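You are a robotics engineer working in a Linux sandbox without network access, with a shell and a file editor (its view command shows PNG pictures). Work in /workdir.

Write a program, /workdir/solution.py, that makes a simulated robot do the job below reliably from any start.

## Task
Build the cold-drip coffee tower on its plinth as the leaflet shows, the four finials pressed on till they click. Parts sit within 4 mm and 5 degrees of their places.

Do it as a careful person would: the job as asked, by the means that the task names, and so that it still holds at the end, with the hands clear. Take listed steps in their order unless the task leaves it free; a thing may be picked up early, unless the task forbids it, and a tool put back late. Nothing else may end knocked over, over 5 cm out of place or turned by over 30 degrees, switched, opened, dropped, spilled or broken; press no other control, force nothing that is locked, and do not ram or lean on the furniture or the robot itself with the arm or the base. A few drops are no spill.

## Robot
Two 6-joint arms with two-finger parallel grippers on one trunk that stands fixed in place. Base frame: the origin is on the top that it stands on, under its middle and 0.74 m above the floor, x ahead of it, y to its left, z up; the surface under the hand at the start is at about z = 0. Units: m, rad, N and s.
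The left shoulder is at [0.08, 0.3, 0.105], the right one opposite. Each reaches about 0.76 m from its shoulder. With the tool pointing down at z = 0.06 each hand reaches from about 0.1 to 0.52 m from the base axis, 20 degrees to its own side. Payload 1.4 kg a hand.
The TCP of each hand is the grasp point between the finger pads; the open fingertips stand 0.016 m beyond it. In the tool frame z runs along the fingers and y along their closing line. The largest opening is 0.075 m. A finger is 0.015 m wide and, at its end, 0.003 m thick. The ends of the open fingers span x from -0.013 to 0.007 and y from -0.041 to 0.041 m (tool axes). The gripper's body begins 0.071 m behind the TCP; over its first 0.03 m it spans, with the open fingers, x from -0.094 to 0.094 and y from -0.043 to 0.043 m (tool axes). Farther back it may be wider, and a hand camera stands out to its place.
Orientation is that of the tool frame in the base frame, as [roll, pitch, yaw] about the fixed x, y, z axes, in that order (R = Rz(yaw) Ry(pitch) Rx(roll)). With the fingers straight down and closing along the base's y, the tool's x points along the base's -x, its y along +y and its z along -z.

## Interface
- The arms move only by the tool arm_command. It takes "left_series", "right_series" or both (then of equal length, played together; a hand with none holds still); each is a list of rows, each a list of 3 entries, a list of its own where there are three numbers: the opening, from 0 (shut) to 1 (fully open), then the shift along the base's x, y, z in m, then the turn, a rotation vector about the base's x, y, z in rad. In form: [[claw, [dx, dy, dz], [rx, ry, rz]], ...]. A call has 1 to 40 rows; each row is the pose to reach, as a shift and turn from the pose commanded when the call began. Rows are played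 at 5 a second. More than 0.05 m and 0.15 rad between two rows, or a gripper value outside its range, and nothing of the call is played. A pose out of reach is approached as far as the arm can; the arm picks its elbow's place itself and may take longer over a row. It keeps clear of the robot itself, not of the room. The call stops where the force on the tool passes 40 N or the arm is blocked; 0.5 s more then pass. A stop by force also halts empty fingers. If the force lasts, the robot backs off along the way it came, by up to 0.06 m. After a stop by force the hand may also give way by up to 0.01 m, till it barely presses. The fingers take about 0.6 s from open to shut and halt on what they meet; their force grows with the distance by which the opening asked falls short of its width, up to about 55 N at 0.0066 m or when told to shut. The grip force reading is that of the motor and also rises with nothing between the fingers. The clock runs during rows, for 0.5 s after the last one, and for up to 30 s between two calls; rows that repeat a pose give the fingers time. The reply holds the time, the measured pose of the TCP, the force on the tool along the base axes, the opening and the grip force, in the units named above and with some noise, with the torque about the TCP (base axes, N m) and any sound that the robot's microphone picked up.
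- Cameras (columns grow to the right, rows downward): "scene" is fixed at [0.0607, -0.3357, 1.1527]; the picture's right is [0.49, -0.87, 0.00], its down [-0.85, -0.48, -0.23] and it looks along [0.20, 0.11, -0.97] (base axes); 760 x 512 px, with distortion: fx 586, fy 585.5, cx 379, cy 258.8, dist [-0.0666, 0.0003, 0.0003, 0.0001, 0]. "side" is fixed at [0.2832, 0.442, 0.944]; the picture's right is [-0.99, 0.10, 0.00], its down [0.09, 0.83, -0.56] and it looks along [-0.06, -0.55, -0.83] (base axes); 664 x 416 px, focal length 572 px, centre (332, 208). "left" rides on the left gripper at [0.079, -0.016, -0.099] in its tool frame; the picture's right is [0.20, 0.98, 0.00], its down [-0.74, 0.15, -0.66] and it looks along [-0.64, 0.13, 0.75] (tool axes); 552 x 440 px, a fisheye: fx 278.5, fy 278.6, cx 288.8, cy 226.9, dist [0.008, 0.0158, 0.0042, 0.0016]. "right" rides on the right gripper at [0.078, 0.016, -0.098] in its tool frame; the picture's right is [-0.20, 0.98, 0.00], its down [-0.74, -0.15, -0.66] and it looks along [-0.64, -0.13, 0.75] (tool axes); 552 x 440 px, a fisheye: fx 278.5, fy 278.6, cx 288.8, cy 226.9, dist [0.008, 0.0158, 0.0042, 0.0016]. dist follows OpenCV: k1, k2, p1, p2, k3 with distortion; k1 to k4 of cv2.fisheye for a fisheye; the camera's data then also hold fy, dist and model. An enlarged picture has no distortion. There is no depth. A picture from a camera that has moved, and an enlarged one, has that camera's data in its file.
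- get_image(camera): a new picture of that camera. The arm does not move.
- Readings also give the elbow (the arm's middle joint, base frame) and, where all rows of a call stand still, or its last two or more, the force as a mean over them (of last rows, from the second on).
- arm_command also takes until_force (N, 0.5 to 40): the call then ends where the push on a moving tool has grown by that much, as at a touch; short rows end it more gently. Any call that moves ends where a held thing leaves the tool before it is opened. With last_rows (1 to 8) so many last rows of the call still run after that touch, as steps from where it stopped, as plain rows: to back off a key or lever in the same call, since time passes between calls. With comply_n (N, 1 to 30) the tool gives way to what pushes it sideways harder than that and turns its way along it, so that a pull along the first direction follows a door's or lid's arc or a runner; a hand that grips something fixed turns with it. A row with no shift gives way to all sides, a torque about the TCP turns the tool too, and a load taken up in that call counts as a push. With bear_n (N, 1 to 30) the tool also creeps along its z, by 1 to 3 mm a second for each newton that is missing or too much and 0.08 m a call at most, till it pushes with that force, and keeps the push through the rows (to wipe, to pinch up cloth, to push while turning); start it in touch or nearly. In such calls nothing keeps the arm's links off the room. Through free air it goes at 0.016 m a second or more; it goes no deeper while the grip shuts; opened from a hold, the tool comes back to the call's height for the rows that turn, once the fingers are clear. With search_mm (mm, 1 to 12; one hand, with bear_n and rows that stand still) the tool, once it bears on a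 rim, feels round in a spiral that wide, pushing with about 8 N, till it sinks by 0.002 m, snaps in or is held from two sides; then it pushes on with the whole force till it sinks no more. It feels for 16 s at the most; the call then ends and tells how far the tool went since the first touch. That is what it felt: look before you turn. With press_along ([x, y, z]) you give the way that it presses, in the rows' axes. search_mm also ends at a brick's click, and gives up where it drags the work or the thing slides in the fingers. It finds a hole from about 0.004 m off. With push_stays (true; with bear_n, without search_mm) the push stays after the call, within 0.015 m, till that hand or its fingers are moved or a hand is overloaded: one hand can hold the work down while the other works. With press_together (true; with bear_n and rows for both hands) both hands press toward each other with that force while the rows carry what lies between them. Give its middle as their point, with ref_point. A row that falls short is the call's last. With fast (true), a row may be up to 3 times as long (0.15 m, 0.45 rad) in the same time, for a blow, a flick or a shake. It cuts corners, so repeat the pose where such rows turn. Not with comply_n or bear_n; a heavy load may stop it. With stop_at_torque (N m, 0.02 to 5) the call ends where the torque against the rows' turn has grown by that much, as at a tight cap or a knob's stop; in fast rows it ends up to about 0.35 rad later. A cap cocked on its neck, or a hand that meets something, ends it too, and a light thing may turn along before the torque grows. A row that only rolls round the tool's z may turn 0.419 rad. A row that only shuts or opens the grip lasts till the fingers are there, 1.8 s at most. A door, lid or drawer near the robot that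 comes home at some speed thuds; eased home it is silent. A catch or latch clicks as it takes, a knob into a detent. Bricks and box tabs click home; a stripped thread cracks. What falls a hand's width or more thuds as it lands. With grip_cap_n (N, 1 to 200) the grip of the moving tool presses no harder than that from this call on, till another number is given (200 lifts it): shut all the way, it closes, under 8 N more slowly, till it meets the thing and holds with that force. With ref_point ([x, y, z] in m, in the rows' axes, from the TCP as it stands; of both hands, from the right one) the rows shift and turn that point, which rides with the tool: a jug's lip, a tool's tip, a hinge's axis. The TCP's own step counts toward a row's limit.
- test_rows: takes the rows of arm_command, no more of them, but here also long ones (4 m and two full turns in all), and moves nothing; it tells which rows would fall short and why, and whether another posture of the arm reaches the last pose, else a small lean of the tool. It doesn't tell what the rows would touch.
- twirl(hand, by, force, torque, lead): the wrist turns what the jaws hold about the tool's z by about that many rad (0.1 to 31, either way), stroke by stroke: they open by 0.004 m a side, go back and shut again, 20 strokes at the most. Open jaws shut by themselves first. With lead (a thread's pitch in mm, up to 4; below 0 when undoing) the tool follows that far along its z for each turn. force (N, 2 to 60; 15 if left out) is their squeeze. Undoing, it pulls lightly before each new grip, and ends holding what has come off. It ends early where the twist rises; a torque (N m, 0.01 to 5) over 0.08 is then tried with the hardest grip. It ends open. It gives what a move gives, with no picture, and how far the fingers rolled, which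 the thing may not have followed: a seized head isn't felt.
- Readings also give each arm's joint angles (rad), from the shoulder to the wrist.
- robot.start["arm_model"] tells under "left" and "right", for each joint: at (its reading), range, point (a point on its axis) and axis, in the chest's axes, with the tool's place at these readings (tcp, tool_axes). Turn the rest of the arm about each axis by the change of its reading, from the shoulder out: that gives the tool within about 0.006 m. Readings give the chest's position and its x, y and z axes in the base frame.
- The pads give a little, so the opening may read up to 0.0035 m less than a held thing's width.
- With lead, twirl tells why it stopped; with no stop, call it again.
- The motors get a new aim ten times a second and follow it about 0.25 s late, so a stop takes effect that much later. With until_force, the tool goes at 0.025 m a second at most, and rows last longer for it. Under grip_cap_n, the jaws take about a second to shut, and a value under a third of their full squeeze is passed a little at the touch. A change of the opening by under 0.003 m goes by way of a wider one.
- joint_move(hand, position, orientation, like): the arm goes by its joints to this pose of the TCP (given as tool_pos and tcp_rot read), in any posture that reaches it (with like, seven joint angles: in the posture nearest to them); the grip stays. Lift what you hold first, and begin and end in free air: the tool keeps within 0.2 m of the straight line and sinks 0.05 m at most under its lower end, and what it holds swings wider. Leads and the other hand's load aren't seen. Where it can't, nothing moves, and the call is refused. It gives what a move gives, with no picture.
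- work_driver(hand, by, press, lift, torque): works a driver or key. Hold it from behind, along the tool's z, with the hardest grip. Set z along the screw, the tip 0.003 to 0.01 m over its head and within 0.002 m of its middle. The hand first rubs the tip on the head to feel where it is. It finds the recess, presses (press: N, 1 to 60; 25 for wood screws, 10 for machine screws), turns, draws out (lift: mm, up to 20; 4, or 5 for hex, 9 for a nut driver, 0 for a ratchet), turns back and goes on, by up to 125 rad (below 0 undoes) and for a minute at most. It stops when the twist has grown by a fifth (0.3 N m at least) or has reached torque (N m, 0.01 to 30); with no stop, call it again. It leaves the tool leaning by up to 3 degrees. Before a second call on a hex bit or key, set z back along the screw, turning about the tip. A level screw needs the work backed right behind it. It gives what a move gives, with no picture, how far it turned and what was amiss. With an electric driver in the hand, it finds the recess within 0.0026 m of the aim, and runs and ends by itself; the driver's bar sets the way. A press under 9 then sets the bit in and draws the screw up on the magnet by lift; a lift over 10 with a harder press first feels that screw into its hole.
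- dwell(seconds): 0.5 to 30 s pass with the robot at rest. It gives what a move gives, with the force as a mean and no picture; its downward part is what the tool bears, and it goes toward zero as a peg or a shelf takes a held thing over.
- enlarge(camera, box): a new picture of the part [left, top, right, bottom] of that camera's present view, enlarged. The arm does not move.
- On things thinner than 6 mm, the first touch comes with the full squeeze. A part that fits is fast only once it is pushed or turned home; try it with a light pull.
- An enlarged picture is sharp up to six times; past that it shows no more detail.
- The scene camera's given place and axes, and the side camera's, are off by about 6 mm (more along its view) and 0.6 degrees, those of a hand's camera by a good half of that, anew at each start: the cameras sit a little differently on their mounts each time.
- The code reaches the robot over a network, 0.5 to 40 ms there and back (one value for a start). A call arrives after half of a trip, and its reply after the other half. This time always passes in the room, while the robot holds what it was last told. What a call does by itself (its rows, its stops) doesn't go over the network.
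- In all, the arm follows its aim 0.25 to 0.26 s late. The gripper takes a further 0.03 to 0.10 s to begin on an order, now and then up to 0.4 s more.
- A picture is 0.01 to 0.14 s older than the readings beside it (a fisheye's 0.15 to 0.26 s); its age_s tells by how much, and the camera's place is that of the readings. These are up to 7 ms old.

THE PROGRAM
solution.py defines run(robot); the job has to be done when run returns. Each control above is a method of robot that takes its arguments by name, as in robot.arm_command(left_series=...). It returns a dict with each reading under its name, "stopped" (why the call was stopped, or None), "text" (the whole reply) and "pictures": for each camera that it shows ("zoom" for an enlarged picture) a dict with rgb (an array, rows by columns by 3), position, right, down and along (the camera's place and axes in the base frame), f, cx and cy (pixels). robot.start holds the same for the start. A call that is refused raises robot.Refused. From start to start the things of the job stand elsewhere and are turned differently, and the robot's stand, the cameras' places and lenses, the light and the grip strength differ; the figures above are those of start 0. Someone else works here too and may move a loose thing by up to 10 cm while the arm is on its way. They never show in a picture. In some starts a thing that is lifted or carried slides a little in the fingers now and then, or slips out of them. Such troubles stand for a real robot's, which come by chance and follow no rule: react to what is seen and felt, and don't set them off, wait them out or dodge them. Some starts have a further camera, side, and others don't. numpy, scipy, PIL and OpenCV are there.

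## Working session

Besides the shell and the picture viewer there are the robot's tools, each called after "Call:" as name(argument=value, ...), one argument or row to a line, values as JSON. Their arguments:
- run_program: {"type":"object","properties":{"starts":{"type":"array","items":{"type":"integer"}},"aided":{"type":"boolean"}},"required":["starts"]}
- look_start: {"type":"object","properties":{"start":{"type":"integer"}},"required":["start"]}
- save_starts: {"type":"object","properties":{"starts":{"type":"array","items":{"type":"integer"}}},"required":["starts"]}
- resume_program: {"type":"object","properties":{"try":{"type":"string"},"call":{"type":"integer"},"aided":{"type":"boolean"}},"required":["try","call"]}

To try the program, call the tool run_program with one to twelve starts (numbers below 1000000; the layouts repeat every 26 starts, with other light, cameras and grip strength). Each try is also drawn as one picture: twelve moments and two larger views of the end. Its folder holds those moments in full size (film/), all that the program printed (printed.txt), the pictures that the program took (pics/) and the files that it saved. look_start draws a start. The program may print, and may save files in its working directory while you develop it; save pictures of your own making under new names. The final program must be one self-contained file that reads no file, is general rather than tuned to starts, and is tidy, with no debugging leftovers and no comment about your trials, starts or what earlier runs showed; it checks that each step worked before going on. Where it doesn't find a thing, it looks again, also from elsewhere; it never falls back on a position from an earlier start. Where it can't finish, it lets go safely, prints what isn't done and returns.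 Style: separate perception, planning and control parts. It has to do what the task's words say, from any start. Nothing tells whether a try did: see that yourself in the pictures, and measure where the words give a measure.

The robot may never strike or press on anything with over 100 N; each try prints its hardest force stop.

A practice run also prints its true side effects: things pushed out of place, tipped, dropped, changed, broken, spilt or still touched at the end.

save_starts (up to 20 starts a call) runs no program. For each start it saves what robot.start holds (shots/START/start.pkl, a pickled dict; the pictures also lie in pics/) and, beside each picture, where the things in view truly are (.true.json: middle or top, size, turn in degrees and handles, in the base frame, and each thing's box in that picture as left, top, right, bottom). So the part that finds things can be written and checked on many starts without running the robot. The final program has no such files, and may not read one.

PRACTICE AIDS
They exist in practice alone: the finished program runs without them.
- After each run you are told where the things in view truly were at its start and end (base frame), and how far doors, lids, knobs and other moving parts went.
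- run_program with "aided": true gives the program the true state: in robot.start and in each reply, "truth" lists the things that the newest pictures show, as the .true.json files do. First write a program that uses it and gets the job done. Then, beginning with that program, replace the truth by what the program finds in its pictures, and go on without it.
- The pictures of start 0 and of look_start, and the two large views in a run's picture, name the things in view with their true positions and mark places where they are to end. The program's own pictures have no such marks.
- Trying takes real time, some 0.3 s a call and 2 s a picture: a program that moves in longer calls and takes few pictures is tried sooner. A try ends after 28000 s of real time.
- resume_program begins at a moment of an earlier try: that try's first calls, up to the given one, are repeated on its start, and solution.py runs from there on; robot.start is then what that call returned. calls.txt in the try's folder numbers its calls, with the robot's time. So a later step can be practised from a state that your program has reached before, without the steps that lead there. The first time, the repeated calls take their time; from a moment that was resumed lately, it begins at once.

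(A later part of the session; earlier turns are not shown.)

```bash
cd /workdir; cat src/42_spot.py src/44_world.py src/46_find.py
```

```text
# ---------------------------------------------------------------- perception: spotting things on the table by colour

def ramp(x, low, high):
    return np.clip((x - low) / (high - low), 0, 1).astype(np.float32)


class TopView:
    """A picture laid out flat on the table, with each spot's likeness to the colours of the kit."""
    CELL = 0.003
    GRID = np.stack(np.meshgrid(np.arange(-0.3, 0.85, CELL), np.arange(-0.95, 0.8, CELL), indexing="ij"), axis=-1)

    def __init__(self, view, camera_pose):
        self.view, self.camera_pose = view, camera_pose
        self.logs = np.log(cv2.GaussianBlur(view.rgb, (0, 0), 0.7).astype(np.float32) + 8)
        x, y = np.moveaxis(self.GRID, -1, 0)
        colours, self.seen = self._laid_out(0.0)
        middle = colours[self.seen & (x > 0.05) & (x < 0.5) & (np.abs(y + 0.1) < 0.5)]
        self.table = np.median(middle[middle[:, 0] >= np.median(middle[:, 0]) - 0.2], axis=0) if len(middle) else 0.0

    def _laid_out(self, height):
        points = np.concatenate([self.GRID, np.full(self.GRID.shape[:2] + (1,), height)], axis=2)
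        points = apply(inverse(self.camera_pose), points)
        pixels = self.view.project(points.reshape(-1, 3)).reshape(self.GRID.shape)
        return self.view.sample(self.logs, pixels), self.view.inside(pixels) & (points[..., 2] > 0.02)

    def likeness(self, height):
        colours, seen = self._laid_out(height)
        red, light, blue = np.moveaxis(colours - self.table, -1, 0)
        warm, yellow = red - light, light - blue
        maps = {"table": ramp(-np.abs(warm), -0.07, -0.04) * ramp(-np.abs(yellow - 0.02), -0.12, -0.07) * ramp(light, -0.6, -0.4),
                "dark wood": ramp(warm, 0.0, 0.06) * ramp(-light, 0.12, 0.3) * ramp(-yellow, -0.4, -0.25),
                "light wood": ramp(warm, 0.05, 0.12) * ramp(yellow, 0.03, 0.12),
                "brass": ramp(yellow, 0.25, 0.6) * ramp(-warm, -0.55, -0.4),
                "glass": ramp(-warm, 0.01, 0.05) * ramp(-light, 0.05, 0.2) * ramp(light, -1.5, -1.1),
                "white": ramp(-yellow, 0.03, 0.08) * ramp(light, -0.15, 0.0)}
        return {name: likeness * seen for name, likeness in maps.items()}

    def shadow_of(self, clouds):
        """The spots of the table that the hulls of these clouds of points hide from the camera."""
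        eye, mask = self.camera_pose[:3, 3], np.zeros(self.GRID.shape[:2], np.uint8)
        for points in clouds:
            flat = eye + (points - eye) * eye[2] / np.maximum(eye[2] - points[:, 2:], 0.05)
            cells = np.int32((flat[:, :2] - self.GRID[0, 0]) / self.CELL)[:, ::-1]
            cv2.fillConvexPoly(mask, cv2.convexHull(np.ascontiguousarray(cells)), 1)
        return cv2.dilate(mask, np.ones((7, 7))) > 0

    def spots(self, kind, count):
        """The likeliest poses of a thing that stands on the table: its colour within its footprint, table around."""
        colour, height, half_x, half_y, radius = kind.patch
        maps, half = self.likeness(height / 1000), np.array([half_x, half_y]) / 1000
        reach = int((np.hypot(*half) + radius / 1000 + 0.03) / self.CELL)
        offsets = np.stack(np.mgrid[-reach:reach + 1, -reach:reach + 1], axis=-1) * self.CELL
        yaws, scores = np.arange(0, np.pi, np.pi / 30 if half_x else np.pi), []
        for yaw in yaws:
            gap = np.linalg.norm(np.maximum(np.abs(offsets @ rot_z(yaw)[:2, :2]) - half, 0), axis=2) - radius / 1000
            inner, outer = (np.float32(m / m.sum()) for m in (gap <= 0, (gap > 0.008) & (gap < 0.022)))
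            scores.append(cv2.filter2D(maps[colour], -1, inner - 0.6 * outer)
                          * (0.25 + 0.75 * cv2.filter2D(maps["table"], -1, outer)))
        best, turned, found = np.max(scores, axis=0), np.argmax(scores, axis=0), []
        while len(found) < count and best.max() > 0.13:
            cell = np.unravel_index(best.argmax(), best.shape)
            found.append((float(best[cell]), frame(rot_z(yaws[turned[cell]]), np.r_[self.GRID[cell], 0])))
            best[np.linalg.norm(self.GRID - self.GRID[cell], axis=2) < max(1.2 * kind.radius, 0.018)] = 0
        return found
# ---------------------------------------------------------------- perception: keeping track of the things

def on_table(slide, twist=0.0):
    """Covariance of the pose of a thing that stands flat."""
    return variances([slide, slide, 0.0002, 0.001, 0.001, twist])


def standing(slide):
    """Covariance of the pose of a part relative to its seat."""
    return variances([slide, slide, 0.0003, 0.005, 0.005, 0.0])


class World:
    """The cameras and the things, and the ways to learn about them from pictures."""
    GOOD_FIT = 0.5
    SHAPE_ERROR = 0.0002

    def __init__(self, robot):
        self.robot, self.belief, self.bodies, self.clutter = robot, Belief(), [], []
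        views = {name: View(picture) for name, picture in robot.start["pictures"].items()}
        self.hands = {hand: HandCamera(self.belief, hand, views[hand], told_pose(robot.start, hand)) for hand in SIDES}
        self.fixed = [FixedCamera(self.belief, name, views[name]) for name in ("scene", "side") if name in views]

    def of_kind(self, kind):
        return [body for body in self.bodies if body.kind is kind]

    def obstacles(self, *skipped):
        return [(body.pose, body.kind.blocks) for body in self.bodies
                if body not in skipped and not body.holder] + self.clutter

    def add(self, kind, pose, covariance):
        self.bodies.append(Body(self.belief, kind, pose, covariance))
        return self.bodies[-1]

    def rest_on(self, body, support, pose, covariance):
        """Takes the body to stand at this pose, which is known relative to its support."""
        body.pose, body.holder = pose, None
        self.belief.rebase(body.index, [(support, carried(pose[:3, 3] - support.pose[:3, 3]))], covariance)

    def doubt(self, body, covariance):
        self.belief.rebase(body.index, [(body, np.eye(6))], covariance)

    def take(self, body, camera):
        body.pose, links = self.sighting(camera, body)
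        body.holder = camera
        self.belief.rebase(body.index, links, np.zeros((6, 6)))

    def leave(self, body):
        body.pose, links = self.placing(body)
        body.holder = None
        self.belief.rebase(body.index, links, np.zeros((6, 6)))

    def placing(self, body):
        """The body's pose in the base frame, and the links that this depends on."""
        if not body.holder:
            return body.pose, [(body, np.eye(6))]
        eye, slopes = body.holder.locate()
        pose, rot = eye @ body.pose, eye[:3, :3]
        return pose, [(body, block_diag(rot, rot)), (body.holder, carried(pose[:3, 3] - eye[:3, 3]) @ slopes)]

    def sighting(self, camera, body, view=None):
        """The body's pose in the camera's frame, and the links that this depends on."""
        if body.holder is camera:
            return body.pose, [(body, np.eye(6))]
        (pose, links), (eye, slopes) = self.placing(body), camera.locate(view)
        back = block_diag(eye[:3, :3].T, eye[:3, :3].T)
        links = links + [(camera, -carried(pose[:3, 3] - eye[:3, 3]) @ slopes)]
        return inverse(eye) @ pose, [(member, back @ part) for member, part in links]

    def picture(self, camera):
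        return View(self.robot.get_image(camera=camera.name)["pictures"][camera.name])

    def zoom(self, camera, points, margin):
        """An enlarged picture round points given in the camera's frame, or None if they are out of view."""
        lens = camera.lens
        pixels = lens.project(points)[points[:, 2] > 0.02]
        if not lens.inside(np.r_[pixels, pixels.mean(axis=0, keepdims=True)] if len(pixels) else pixels, 10).any():
            return None
        margin = margin * lens.focal[0] / np.linalg.norm(points.mean(axis=0))
        low, high = np.maximum(pixels.min(axis=0) - margin, 0), np.minimum(pixels.max(axis=0) + margin, lens.size)
        size = lens.size * np.clip(((high - low) / lens.size).max(), 1 / 6, 1)
        if size[0] > 0.6 * lens.size[0]:
            return self.picture(camera)
        corner = np.clip((low + high - size) / 2, 0, lens.size - size)
        box = np.r_[corner, corner + size].astype(int).tolist()
        return View(self.robot.enlarge(camera=camera.name, box=box)["pictures"]["zoom"])

    def occluders(self, camera, view, kind, pose, skipped=None):
        """The solids, in the camera's frame, that may hide a thing at this pose."""
        back, middle = inverse(camera.locate(view)[0]), apply(pose, kind.height / 2 * UP)
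        if camera.name in SIDES:
            solids = placed(hand_shape(camera.opening), inverse(camera.mount))
        else:
            solids = [solid for hand in self.hands.values() for solid in placed(hand.shape(), back)]
        for body in self.bodies:
            other = body.pose if body.holder is camera else back @ self.placing(body)[0]
            centre = apply(other, body.kind.height / 2 * UP)
            reach = sum(np.hypot(k.radius, k.height / 2) / np.linalg.norm(c)
                        for k, c in ((kind, middle), (body.kind, centre)))
            if body is not skipped and np.linalg.norm(unit(centre) - unit(middle)) < 1.2 * reach:
                solids += placed(body.kind.shape, other)
        return solids

    def absorb(self, fit, prior, links):
        """Takes in a fit, no further than the shapes are known: least of all in depth and for small outlines."""
        middle = fit.points.mean(axis=0)
        extent, ray = 2 * np.sqrt(np.mean(np.sum((fit.points - middle) ** 2, axis=1))), unit(middle)
        floor = block_diag(np.eye(3) + np.outer(ray, ray) * (middle @ middle) / extent ** 2, np.eye(3) * 2 / extent ** 2)
        lever = carried(fit.pose[:3, 3] - middle)
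        damping = np.linalg.inv(np.eye(6) + fit.information @ lever @ floor @ lever.T * self.SHAPE_ERROR ** 2)
        pull = fit.information @ step_between(prior, fit.pose) + fit.pull
        self.belief.observe(links, damping @ fit.information, damping @ pull)

    def measure(self, camera, view, body):
        """Takes in what a picture shows of a body. Returns the share of its edges that were found, None if unseen."""
        prior, links = self.sighting(camera, body, view)
        axis = prior[:3, 2] * body.kind.round
        least = block_diag(np.eye(3) * 0.0004 ** 2, (np.eye(3) - np.outer(axis, axis)) * 0.004 ** 2)
        occluders = self.occluders(camera, view, body.kind, prior, body)
        fit = fit_pose(view, body.kind.shape, prior, 2 * self.belief.spread(links) + least, occluders)
        note_fit(self, camera, view, body, fit, prior)
        if len(fit.points) < 30:
            return None
        if fit.quality > self.GOOD_FIT:
            self.absorb(fit, prior, links)
        return fit.quality

    def look(self, camera, *bodies):
        """Measures some bodies in one picture. Returns whether the first was found: None if it could not be seen."""
        sightings = [self.sighting(camera, body) for body in bodies]
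        points = [apply(pose, corners_of(body.kind.blocks)) for body, (pose, _) in zip(bodies, sightings)]
        doubt = max(np.linalg.eigvalsh(self.belief.spread(links)[:3, :3]).max() for _, links in sightings)
        view = self.zoom(camera, np.concatenate(points), 0.003 + 2.5 * np.sqrt(doubt))
        qualities = [view and self.measure(camera, view, body) for body in bodies]
        return None if qualities[0] is None else qualities[0] > self.GOOD_FIT

    def measure_fingers(self, camera):
        """Finds where the camera sits on its hand from the fingertips that it sees."""
        prior, shape = inverse(camera.mount), finger_shape(FINGER_END, camera.opening)
        tips = apply(prior, [(0, y * (camera.opening / 2 + 0.006), z) for y in (-1, 1) for z in (-0.008, 0.018)])
        view = self.zoom(camera, tips, 0.01)
        slopes = -block_diag(prior[:3, :3], prior[:3, :3]) @ carried(-camera.mount[:3, 3])
        links = [(camera, slopes @ np.eye(len(camera.errors))[camera.MOUNT])]
        spread = 2 * self.belief.spread(links) + variances([0.0004] * 3, [0.002] * 3)
        fit = fit_pose(view, shape, prior, spread, placed(finger_shape(FINGER_ROOT, camera.opening), prior))
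        if fit.quality > 0.7:
            self.absorb(fit, prior, links)
        return fit.quality > 0.7
# ---------------------------------------------------------------- perception: finding what is missing

class Finder:
    """Finds the kit's things in wide pictures, and maps the bare table and whatever else stands on it."""

    def __init__(self, world):
        self.world = world
        self.bare, self.covered = np.zeros((2,) + TopView.GRID.shape[:2], bool)

    def missing(self):
        return {kind: count - len(self.world.of_kind(kind)) for kind, count in STOCK.items()
                if len(self.world.of_kind(kind)) < count}

    def scan(self, camera, least_quality):
        view = self.world.picture(camera)
        top = TopView(view, camera.locate(view)[0])
        for kind in STOCK:
            for _, pose in top.spots(kind, STOCK[kind] + 5) if kind in self.missing() else ():
                if kind in self.missing() and not self._taken(kind, pose):
                    self._try(camera, kind, pose, least_quality)
            if self.world.of_kind(PLINTH) and not self.world.of_kind(LEAFLET) and camera.name not in SIDES:
                self._add_leaflet(camera, view)
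        if camera.name not in SIDES:
            self._map(top)

    def _taken(self, kind, pose):
        points = apply(pose, [(0, 0, 0.005), (0, 0, kind.height / 2)])
        return any(block_distances(points, [(body.pose, body.kind.blocks * [1, 1, 1, 0, 1, 1])]).min() < 0.003
                   for body in self.world.bodies if not body.holder)

    def _try(self, camera, kind, pose, least_quality):
        """Looks closely at a spot and, if a missing thing of this colour stands there, adds it."""
        world = self.world
        view = world.zoom(camera, apply(inverse(camera.locate()[0]) @ pose, corners_of(kind.blocks)), 0.025 if kind is RACK else 0.015)
        if view is None:
            return
        back, fits = inverse(camera.locate(view)[0]), []
        axes = block_diag(back[:3, :3], back[:3, :3])
        for rival in (CARAFE, CYLINDER, FLASK) if kind.patch[0] == "glass" else (kind,):
            shape = rival.shape + [solid for rider, at in ON_RACK * (kind is RACK) for solid in placed(rider.shape, at)]
            spread = axes @ variances([0.006, 0.006, 0.005, 0.008, 0.008, 0 if kind.round else 0.05]) @ axes.T
            for prior in (back @ pose, back @ pose @ spin(np.pi))[:1 + (kind is RACK)]:
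                fit = fit_pose(view, shape, prior, spread, world.occluders(camera, view, rival, prior))
                if len(fit.points) > 0.5 * len(outline_of(view, shape, prior).points):
                    fits.append((fit, rival))
        fit, kind = max(fits, key=lambda pair: pair[0].quality, default=(None, None))
        if kind in self.missing() and fit.quality > least_quality + 0.08 * (kind is FINIAL):
            found = inverse(back) @ fit.pose
            body = world.add(kind, frame(rot_z(yaw_of(found)), found[:3, 3] * [1, 1, 0]), on_table(0.03, 0.1 * (not kind.round)))
            world.absorb(fit, *world.sighting(camera, body, view))
            for rider, at in ON_RACK * (kind is RACK):
                world.rest_on(world.add(rider, at, np.eye(6)), body, body.pose @ at, standing(0.0005))

    def _add_leaflet(self, camera, view):
        """The leaflet leans behind the plinth, on the side away from the robot."""
        plinth, back = self.world.of_kind(PLINTH)[0].pose, inverse(camera.locate(view)[0])
        pose = plinth @ spin(np.copysign(np.pi / 2, plinth[:2, 1] @ plinth[:2, 3])) @ frame(rot_y(LEAFLET_LEAN), (0.26, 0, 0))
        axes, pose = block_diag(back[:3, :3], back[:3, :3]), back @ pose
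        for slide, twist in ((0.04, 0.1), (0.01, 0.02)):
            spread = axes @ variances([slide, slide, 0.004, 0.005, 0.005, twist]) @ axes.T
            fit = fit_pose(view, LEAFLET.shape, pose, spread)
            pose = fit.pose
        if fit.quality > 0.6:
            self.world.add(LEAFLET, inverse(back) @ pose, on_table(0.005, 0.01))

    def _map(self, top):
        """Notes where the table is bare, and where something covers it that is neither the robot nor a known thing."""
        world = self.world
        things = [apply(pose, corners_of(blocks)) for pose, blocks in STAND] + [
            apply(world.placing(body)[0], corners_of(body.kind.blocks)) for body in world.bodies]
        arms = [centre + circle(8) * (radius + 0.02) for camera in world.hands.values() for centre, radius in zip(
            *robot_balls(link_frames(camera.name, camera.joints), hand_balls(camera.name, camera.opening)))]
        bare, clear_view = cv2.blur(top.likeness(0.0)["table"], (2, 2)) > 0.5, top.seen & ~top.shadow_of(arms)
        self.bare = bare | self.bare & ~clear_view
        self.covered = (self.covered | clear_view) & ~self.bare & ~top.shadow_of(things)
        other = self.covered.astype(np.uint8)
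        beyond = cv2.morphologyEx(other | ~top.seen, cv2.MORPH_OPEN, cv2.getStructuringElement(cv2.MORPH_ELLIPSE, (45, 45)))
        depth = cv2.distanceTransform(other, cv2.DIST_L2, 5) * top.CELL * (cv2.dilate(beyond, np.ones((9, 9))) == 0)
        depth *= np.min([np.linalg.norm(top.GRID - shoulder(hand)[:2], axis=2) for hand in SIDES], axis=0) < 0.7
        world.clutter = []
        while depth.max() > 0.008 and len(world.clutter) < 40:
            cell = np.unravel_index(depth.argmax(), depth.shape)
            radius = depth[cell]
            world.clutter.append((shift(*top.GRID[cell], 0), np.array([drum(radius + 0.004, 0, 0.02 + 2 * radius)])))
            depth[np.linalg.norm(top.GRID - top.GRID[cell], axis=2) < 1.2 * radius + 0.006] = 0
```

```bash
cd /workdir; cat src/50_plan.py src/55_steps.py src/60_arm.py
```

```text
# ---------------------------------------------------------------- planning: free space, grasps and paths

STAND = [(np.eye(4), np.array([drum(60, 0, 70), drum(25, 0, 900)]) / 1000)] + [
    (shift(*shoulder(hand)[:2], 0), np.array([(35, 100, 2, 0, -9, -8), drum(38, 0, 50), drum(48, 50, 150)]) / 1000) for hand in SIDES]
RESTING_ARM = np.array([drum(75, 150, 250), drum(130, 250, 600)]) / 1000
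TILTS = np.radians([-20, -10, 0, 8, 16, 24, 30, 36, 42, 48, 56, 65, 75, 90])
HOVER = 0.012


class Space:
    """What one arm must keep clear of: the table, the robot, and things given as pairs of a pose and its blocks."""

    def __init__(self, hand, things):
        others = [(shift(*shoulder(other)[:2], 0), RESTING_ARM) for other in SIDES if other != hand]
        self.hand, self.things = hand, list(things) + STAND + others

    def clearance(self, joints, on_tool):
        """For each posture, the least gap that is left after an allowance that grows away from the fingertips."""
        frames = link_frames(self.hand, joints)
        centres, radii = robot_balls(frames, on_tool)
        far = np.linalg.norm(centres - apply_each(frames[:, 6], (0, 0, 0.014))[:, None], axis=2)
        radii = radii + np.minimum(0.05 * far, 0.008)
        above_table = np.where(far < 0.045, centres[..., 2] + 0.01, centres[..., 2])
        gaps = np.minimum(block_distances(centres, self.things), above_table) - radii
        upper_arm = (centres - frames[:, 1, None, :3, 3])[:, :len(on_tool)] @ frames[:, 1, :3, :3]
        upper_arm[..., 2] -= np.clip(upper_arm[..., 2], 0, LINKS[2, 2])
        own = np.linalg.norm(upper_arm, axis=2) - 0.045 - radii[:, :len(on_tool)]
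        return np.minimum(gaps.min(axis=1), own.min(axis=1))


def load_balls(kind, in_tool):
    """Balls that roughly fill a held part, in the tool's frame."""
    balls = []
    for half_x, half_y, corner, _, bottom, top in kind.blocks:
        radius = min(corner, max((top - bottom) / 2, 0.004), 0.012)
        spots = corner * circle(10) * (1 - radius / corner) if corner > radius else np.zeros((1, 3))
        if half_x:
            spots = np.array(list(itertools.product(np.linspace(-1, 1, 9) * (half_x + corner - radius),
                                                    np.linspace(-1, 1, 3) * (half_y + corner - radius), [0])))
        levels = np.linspace(bottom + radius, max(top - radius, bottom + radius), int((top - bottom) / 0.016) + 1)
        balls += [np.r_[apply(in_tool, spot + level * UP), radius] for spot in spots for level in levels]
    return np.array(balls)


@dataclass
class Grasp:
    """The tool's pose in a part's frame, the part's width between the pads, and the opening to come and go with."""
    pose: np.ndarray
    width: float
    opening: float
    merit: float


def grasps_of(kind):
    """Each way to hold a part, at each tilt of the hand about the line that the fingers close on."""
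    holds = [(np.eye(4), kind.grip[1], 0.018, 1.0)]
    if kind is SHELF:
        by_hole_and_end = [frame(rot_z(np.pi / 2), (x, 0, 0)) for x in (-0.0395, 0.0395)]
        holds += [(place, 0.053, 0.012, 0.6) for place in by_hole_and_end]
    for (place, width, spare, merit), tilt in itertools.product(holds, TILTS):
        height = kind.grip[0] + 0.006 * np.cos(tilt) + max(0.007 * np.sin(tilt), -0.005 * np.sin(tilt))
        pose = place @ frame(rot_y(np.pi - tilt), height * UP) @ shift(0, 0, -0.010)
        yield Grasp(pose, width, min(width + spare, WIDEST), merit / (1 + 0.4 * abs(tilt - 0.15)))


def likenesses(kind):
    """The turns about its own axis that leave a part looking the same."""
    count = 36 if kind.round else 2
    return np.array([spin(2 * np.pi * k / count) for k in range(count)])


def hover_height(kind):
    """How far the hand rises from its grasp till the fingertips are clear of the part."""
    return kind.height - kind.grip[0] + HOVER


def best_stance(space, kind, pose, grasp, rise):
    """Of the like poses of a part, the one at which the grasp is easiest, with a score that is positive if it works."""
    poses = pose @ likenesses(kind)
    lifts = np.array([shift(0, 0, z) for z in np.linspace(0, max(rise, hover_height(kind)), 4)])
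    joints = joints_for(space.hand, lifts[:, None] @ poses @ grasp.pose)
    margin = np.minimum(joint_margin(joints), np.nan_to_num(joints[..., 2]) - 0.4).min(axis=0)
    score = np.minimum(margin / 0.2, 1)
    usable = np.flatnonzero(score > 0)
    if len(usable):
        balls = hand_balls(space.hand, grasp.opening)
        gaps = space.clearance(joints[:, usable].reshape(-1, 6), balls).reshape(4, -1).min(axis=0)
        twist = np.abs(joints[0, usable, 4]) + 0.5 * np.abs(joints[0, usable, 5])
        stretch = np.maximum(1.2 - joints[0, usable, 2], 0)
        score[usable] = np.minimum(score[usable], (gaps + 0.002) / 0.014) / (1 + 0.15 * twist + 0.4 * stretch)
    return score.max(), poses[score.argmax()]


@dataclass
class Hold:
    """A hand, its grasp, and the like pose of the part that the grasp refers to."""
    score: float
    space: Space
    grasp: Grasp
    pose: np.ndarray


def holds_at(kind, pose, rise, options):
    """Those of the options, pairs of a space and a grasp, that work on a part at this pose."""
    stances = [(best_stance(space, kind, pose, grasp, rise), space, grasp) for space, grasp in options]
    return [Hold(score, space, grasp, like) for (score, like), space, grasp in stances if score > 0.15]


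def best_transfer(kind, holds, pose, rise=2 * HOVER):
    """Of some holds, the one that does best at a second pose too: (score, that hold, the hold there), or None."""
    found = []
    for hold in sorted(holds, key=lambda h: -h.score * h.grasp.merit):
        if not found or 1.2 * hold.score * hold.grasp.merit > max(entry[0] for entry in found):
            for other in holds_at(kind, pose, rise, [(hold.space, hold.grasp)]):
                low, high = sorted((hold.score, other.score))
                found.append((low * (1 + 0.2 * high) * hold.grasp.merit, hold, other))
    return max(found, key=lambda entry: entry[0], default=None)


def plan_route(spaces, kind, source, target, rise, spots):
    """How to take a part to a target: (score, first hold, spot to put it down on and take it anew, or None)."""
    options = list(itertools.product(spaces, grasps_of(kind)))
    firsts = holds_at(kind, source, 2 * HOVER, options)
    direct = best_transfer(kind, firsts, target, rise)
    routes = [(direct[0], direct[1], None)] if direct else []
    lasts = holds_at(kind, target, rise, options) if firsts and spots else []
    for spot in spots:
        onward = best_transfer(kind, lasts, spot)
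        if onward and 0.4 * onward[0] > max((route[0] for route in routes), default=0):
            if there := best_transfer(kind, firsts, spot):
                routes.append((0.4 * min(there[0], onward[0]), there[1], spot))
    return max(routes, key=lambda route: route[0], default=None)


def postures_between(hand, a, b, pace):
    """Postures on the straight line from a to b (without a), at most pace apart at the tool."""
    poses = tool_pose(hand, np.linspace(a, b, 6))
    steps = np.array([step_between(*pair) for pair in itertools.pairwise(poses)])
    length = 5 * max(np.linalg.norm(steps[:, :3], axis=1).max(), np.linalg.norm(steps[:, 3:], axis=1).max() / 3)
    return np.linspace(a, b, int(max(length, np.abs(b - a).max() / 4) / pace) + 2)[1:]


def plan_path(space, start, goal, on_tool):
    """Corner postures of a short path that keeps its distance from everything, or None."""
    ends = tool_pose(space.hand, np.array([start, goal]))[:, :3, 3]
    end_gaps = space.clearance(np.array([start, goal]), on_tool)

    def slack(a, b):
        postures = postures_between(space.hand, a, b, 0.012)
        from_ends = np.linalg.norm(tool_pose(space.hand, postures)[:, None, :3, 3] - ends, axis=2)
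        wanted = np.minimum((np.minimum(end_gaps, 0.008) - 0.003 + 0.12 * from_ends).min(axis=1), 0.025)
        return (space.clearance(postures, on_tool) - wanted).min()

    def exits(joints):
        pose, found = tool_pose(space.hand, joints), [(joints, 1.0)]
        inward = unit((shoulder(space.hand) - pose[:3, 3]) * [1, 1, 0])
        for rise, back in itertools.product((0.03, 0.06, 0.1, 0.15, 0.21, 0.28), (0, 0.4, 1.0)):
            above = joints_for(space.hand, frame(pos=rise * (UP + back * inward)) @ pose)
            if np.all(np.isfinite(above)) and abs(above[0] - joints[0]) < 0.5:
                above = np.clip(above, LOWER + 0.06, UPPER - 0.06)
                found.append((above, slack(joints, above)))
        return found

    def length(pair):
        corners = tool_pose(space.hand, np.array([start, pair[0][0], pair[1][0], goal]))[:, :3, 3]
        return np.linalg.norm(np.diff(corners, axis=0), axis=1).sum()

    best, best_slack = None, -0.008
    for (first, out), (last, back) in sorted(itertools.product(exits(start), exits(goal)), key=length):
        if min(out, back) > best_slack and (through := min(out, back, slack(first, last))) > best_slack:
            best, best_slack = [first, last, goal], through
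            if through >= 0:
                break
    return best
# ---------------------------------------------------------------- planning: the leaflet's steps

@dataclass(eq=False)
class Step:
    """A part and its seat, which lies at (mm) from the mean of its supports.

    The part meets its fit depth mm before it is home, and is clear of the tower rise mm above home. guides are the
    earlier steps whose parts the cameras go by; play is the miss (mm) that is good enough to try the fit.
    """
    kind: Kind
    supports: list
    at: tuple
    depth: float
    rise: float
    play: float
    guides: list
    body: Body = None

    def __post_init__(self):
        self.at, self.depth, self.rise, self.play = (np.divide(x, 1000) for x in (self.at, self.depth, self.rise, self.play))

    def seat(self):
        """The upright pose at which the part is home, by the latest estimates."""
        spots = np.array([apply(support.body.pose, self.at) for support in self.supports])
        (xx, xy), (yx, yy) = np.array(PINS).T @ spots[:, :2] if len(spots) > 1 else np.eye(2)
        return frame(rot_z(np.arctan2(xy - yx, xx + yy)), spots.mean(axis=0))


def leaflet_steps():
    plinth = Step(PLINTH, [], (0, 0, 0), 0, 0, 0, [])
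    carafe = Step(CARAFE, [plinth], (0, 0, 20), 6, 11, 1.0, [plinth])
    legs = [Step(LEG, [plinth], (x, y, 20), 11, 11, 0.7, [plinth]) for x, y in PINS]
    lower = Step(SHELF, legs, (0, 0, 84), 21, 21, 0.7, [plinth, *legs])
    cylinder = Step(CYLINDER, [lower], (0, 0, -6), 16, 27, 0.6, [lower])
    drip = Step(FILTER, [cylinder], (0, 0, 20), 46, 46, 1.0, [lower, cylinder])
    posts = [Step(POST, [leg], (0, 0, 94), 11, 11, 0.7, [lower, leg]) for leg in legs]
    upper = Step(SHELF, posts, (0, 0, 78), 20, 20, 0.7, [lower, *posts])
    finials = [Step(FINIAL, [post], (0, 0, 88), 10, 10, 0.6, [upper, post]) for post in posts]
    flask = Step(FLASK, [upper], (0, 0, -6), 16, 24, 0.6, [upper])
    needle = Step(NEEDLE, [flask], (0, 0, 6.5), 13.5, 63, 0.7, [upper, flask])
    lid = Step(LID, [needle], (0, 0, 59.7), 34, 34, 0.7, [flask, needle])
    return [plinth, carafe, *legs, lower, cylinder, drip, *posts, upper, *finials, flask, needle, lid]


def free_spots(kind, bare, things):
    """Upright poses on the bare table, with room for a part and the fingers round it."""
    room = cv2.distanceTransform(bare.astype(np.uint8), cv2.DIST_L2, 5)[::15, ::15] * TopView.CELL
    points = TopView.GRID[::15, ::15][room > kind.radius + 0.015]
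    points = np.c_[points, np.full(len(points), 0.01)]
    reach = np.linalg.norm(points[:, None, :2] - [shoulder(hand)[:2] for hand in SIDES], axis=2).min(axis=1)
    gaps = block_distances(points, things + STAND) - kind.radius
    points = points[(points[:, 0] > 0.08) & (reach > 0.17) & (reach < 0.45) & (gaps > 0.03)]
    yaws = [0] if kind.round else np.arange(4) * np.pi / 4
    return [frame(rot_z(yaw), point * [1, 1, 0]) for point in points for yaw in yaws]


def vantage_points(space, point, count):
    """Postures, far apart and well clear of everything, from which the hand's camera sees a point."""
    poses = np.array([frame(rot_z(yaw) @ rot_y(np.pi - tilt), point) @ shift(0.02, 0, -distance)
                      for yaw in np.arange(0, 2 * np.pi, np.pi / 8) for tilt in (0.1, 0.35, 0.6, 0.85)
                      for distance in (0.13, 0.17, 0.22)])
    joints = joints_for(space.hand, poses)
    joints = joints[(joint_margin(joints) > 0.1) & (joints[:, 2] > 0.6) & (np.abs(joints[:, 5]) < 1.5)]
    if len(joints):
        joints = joints[space.clearance(joints, hand_balls(space.hand, WIDEST)) > 0.027]
    chosen = list(joints[np.argsort(np.abs(joints[:, 4:]).sum(axis=1))[:1]])
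    while 0 < len(chosen) < min(count, len(joints)):
        chosen.append(joints[np.linalg.norm((joints[:, None] - chosen) * [2, 2, 2, 1, 1, 0.5], axis=2).min(axis=1).argmax()])
    return chosen[:1] + sorted(chosen[1:], key=lambda posture: posture[5])
# ---------------------------------------------------------------- control: moving one arm

class Mishap(Exception):
    """Something went wrong that a fresh look and another try may put right."""


class Arm:
    """Drives one arm through postures, aiming ahead of each soft joint by as much as friction and load hold it back."""
    STIFFNESS = np.array([80.0, 80, 80, 10, 10, 10])
    FRICTION = np.array([0.004, 0.009, 0.011, 0.012, 0.009, 0.008])
    SCATTER = np.array([0.002, 0.003, 0.003, 0.003, 0.0025, 0.003])

    def __init__(self, robot, camera):
        self.robot, self.camera, self.hand = robot, camera, camera.name
        self.reply, self.aim = robot.start, told_pose(robot.start, self.hand)
        self.opening, self.weight = WIDEST, 0.0

    @property
    def joints(self):
        return self.camera.joints

    @property
    def width(self):
        return self.reply[self.hand + "_grip_width"]

    def slopes(self, point):
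        """The step of a point, given in the tool's frame, for a unit turn of each joint."""
        frames = link_frames(self.hand, self.joints)
        return joint_slopes(frames, apply(frames[6], point))

    def command(self, postures, **options):
        """Plays aims for the joints, one to a row."""
        frames = link_frames(self.hand, postures[-1])
        aims = postures + self.weight * joint_slopes(frames, frames[6, :3, 3])[2] / self.STIFFNESS
        poses = tool_pose(self.hand, np.clip(aims, LOWER + 0.005, UPPER - 0.005))
        for first in range(0, len(poses), 40):
            steps = [step_between(self.aim, pose) for pose in poses[first:first + 40]]
            rows = [[float(self.opening / WIDEST), step[:3].tolist(), step[3:].tolist()] for step in steps]
            self.reply = self.robot.arm_command(**{self.hand + "_series": rows}, **options)
            reached = told_pose(self.reply, self.hand)
            self.aim = reached if self.reply["stopped"] else moved(self.aim, steps[-1])
            self.camera.track(joints_for(self.hand, reached), self.width)
            if self.reply["stopped"]:
                raise Mishap(self.reply["stopped"])

    def follow(self, corners, pace):
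        """Goes through the corner postures on straight lines, by about pace a row."""
        aims, last = [], self.joints
        for corner in corners:
            if np.abs(corner - last).max() > 1e-6:
                line = postures_between(self.hand, last, corner, pace)
                ahead = self.FRICTION * np.clip((corner - last) / 0.004, -1, 1)
                eased = [(2 * last + line[0]) / 3, *line[:-1], (2 * corner + np.r_[[last], line][-2]) / 3, corner]
                aims += [posture + ahead for posture in eased]
                last = corner
        if aims:
            self.command(np.array(aims + aims[-1:]))

    def glide(self, pose, pace=0.006):
        """Takes the tool on a straight line to a true pose."""
        start = self.camera.tool()
        step = step_between(start, pose)
        count = int(max(np.linalg.norm(step[:3]), np.linalg.norm(step[3:]) / 4) / pace) + 2
        line = np.array([self.camera.readings_for(moved(start, step * (k + 1) / count)) for k in range(count)])
        if not np.all(np.isfinite(line)):
            raise Mishap("a pose is out of reach")
        speeds = np.diff(np.r_[[self.joints], line], axis=0) * count
        aims = line + self.FRICTION * np.clip(speeds / 0.004, -1, 1)
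        self.command(np.r_[aims, aims[-1:]])

    def trim(self, step, point, weights):
        """A small step of a point on the hand, by those joints whose scatter spoils it least. False if none helps."""
        slopes, options = weights @ self.slopes(point), []
        for used in itertools.product((0, 1), repeat=6):
            part = slopes * used
            change = np.linalg.solve(part.T @ part + 1e-4 * np.eye(6), part.T @ (weights @ step))
            options.append((np.sum((weights @ step - part @ change) ** 2) + np.sum((part * self.SCATTER) ** 2)
                            + 1e-4 * change @ change + 1e-9 * sum(used), change))
        change = min(options, key=lambda option: option[0])[1]
        if not change.any():
            return False
        lift = self.slopes(point)[2]
        way = np.where((np.abs(change) < 0.008) & (np.abs(lift) > 0.1), -np.sign(lift), np.sign(change)) * (change != 0)
        goal = self.joints + change
        start = goal - way * np.maximum(change * way, 0.014)
        back = start - way * self.FRICTION * (np.abs(start - self.joints) > 1e-6)
        ramp = np.linspace(start, goal, 4)[[1, 2, 3, 3, 3]] + 1.1 * way * self.FRICTION
        self.command(np.r_[[back, back], ramp, [goal]])
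        return True

    def sinking_rates(self, point):
        """Joint rates that lower a point on the hand, by as few joints as keep its way near plumb."""
        slopes = self.slopes(point)[:3]
        for used in ([1], [2], [1, 2]):
            rates = np.zeros(6)
            rates[used] = np.linalg.lstsq(slopes[:, used], -UP, rcond=None)[0]
            way = slopes @ rates
            if np.hypot(*way[:2]) < -0.3 * way[2]:
                break
        return rates / -way[2]

    def advance(self, change, rows):
        """Turns some joints by a little, while friction keeps the others where they are."""
        line = np.linspace(self.joints, self.joints + change, rows + 1) + self.FRICTION * np.sign(change)
        self.command(np.r_[line[1:], line[-1:]])

    def push(self, posture, point, force, before=0.0):
        """Bears down through a point on the hand that is held up, without leaving the posture."""
        give = -self.slopes(point)[2] / self.STIFFNESS
        self.command(posture + np.outer(np.linspace(before, force, 7)[[1, 2, 3, 4, 5, 6, 6]], give))

    def relax(self):
        """Takes the push out of the joints."""
        self.command(np.array([self.joints] * 2))

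    def set_opening(self, opening, rows, **options):
        self.opening = float(np.clip(opening, 0, WIDEST))
        self.command(np.array([self.joints] * rows), **options)


def resting_posture(hand, swing=1.7):
    return np.array([swing * SIDES[hand], -0.35, 1.35, 1.45, 0, 0])
```

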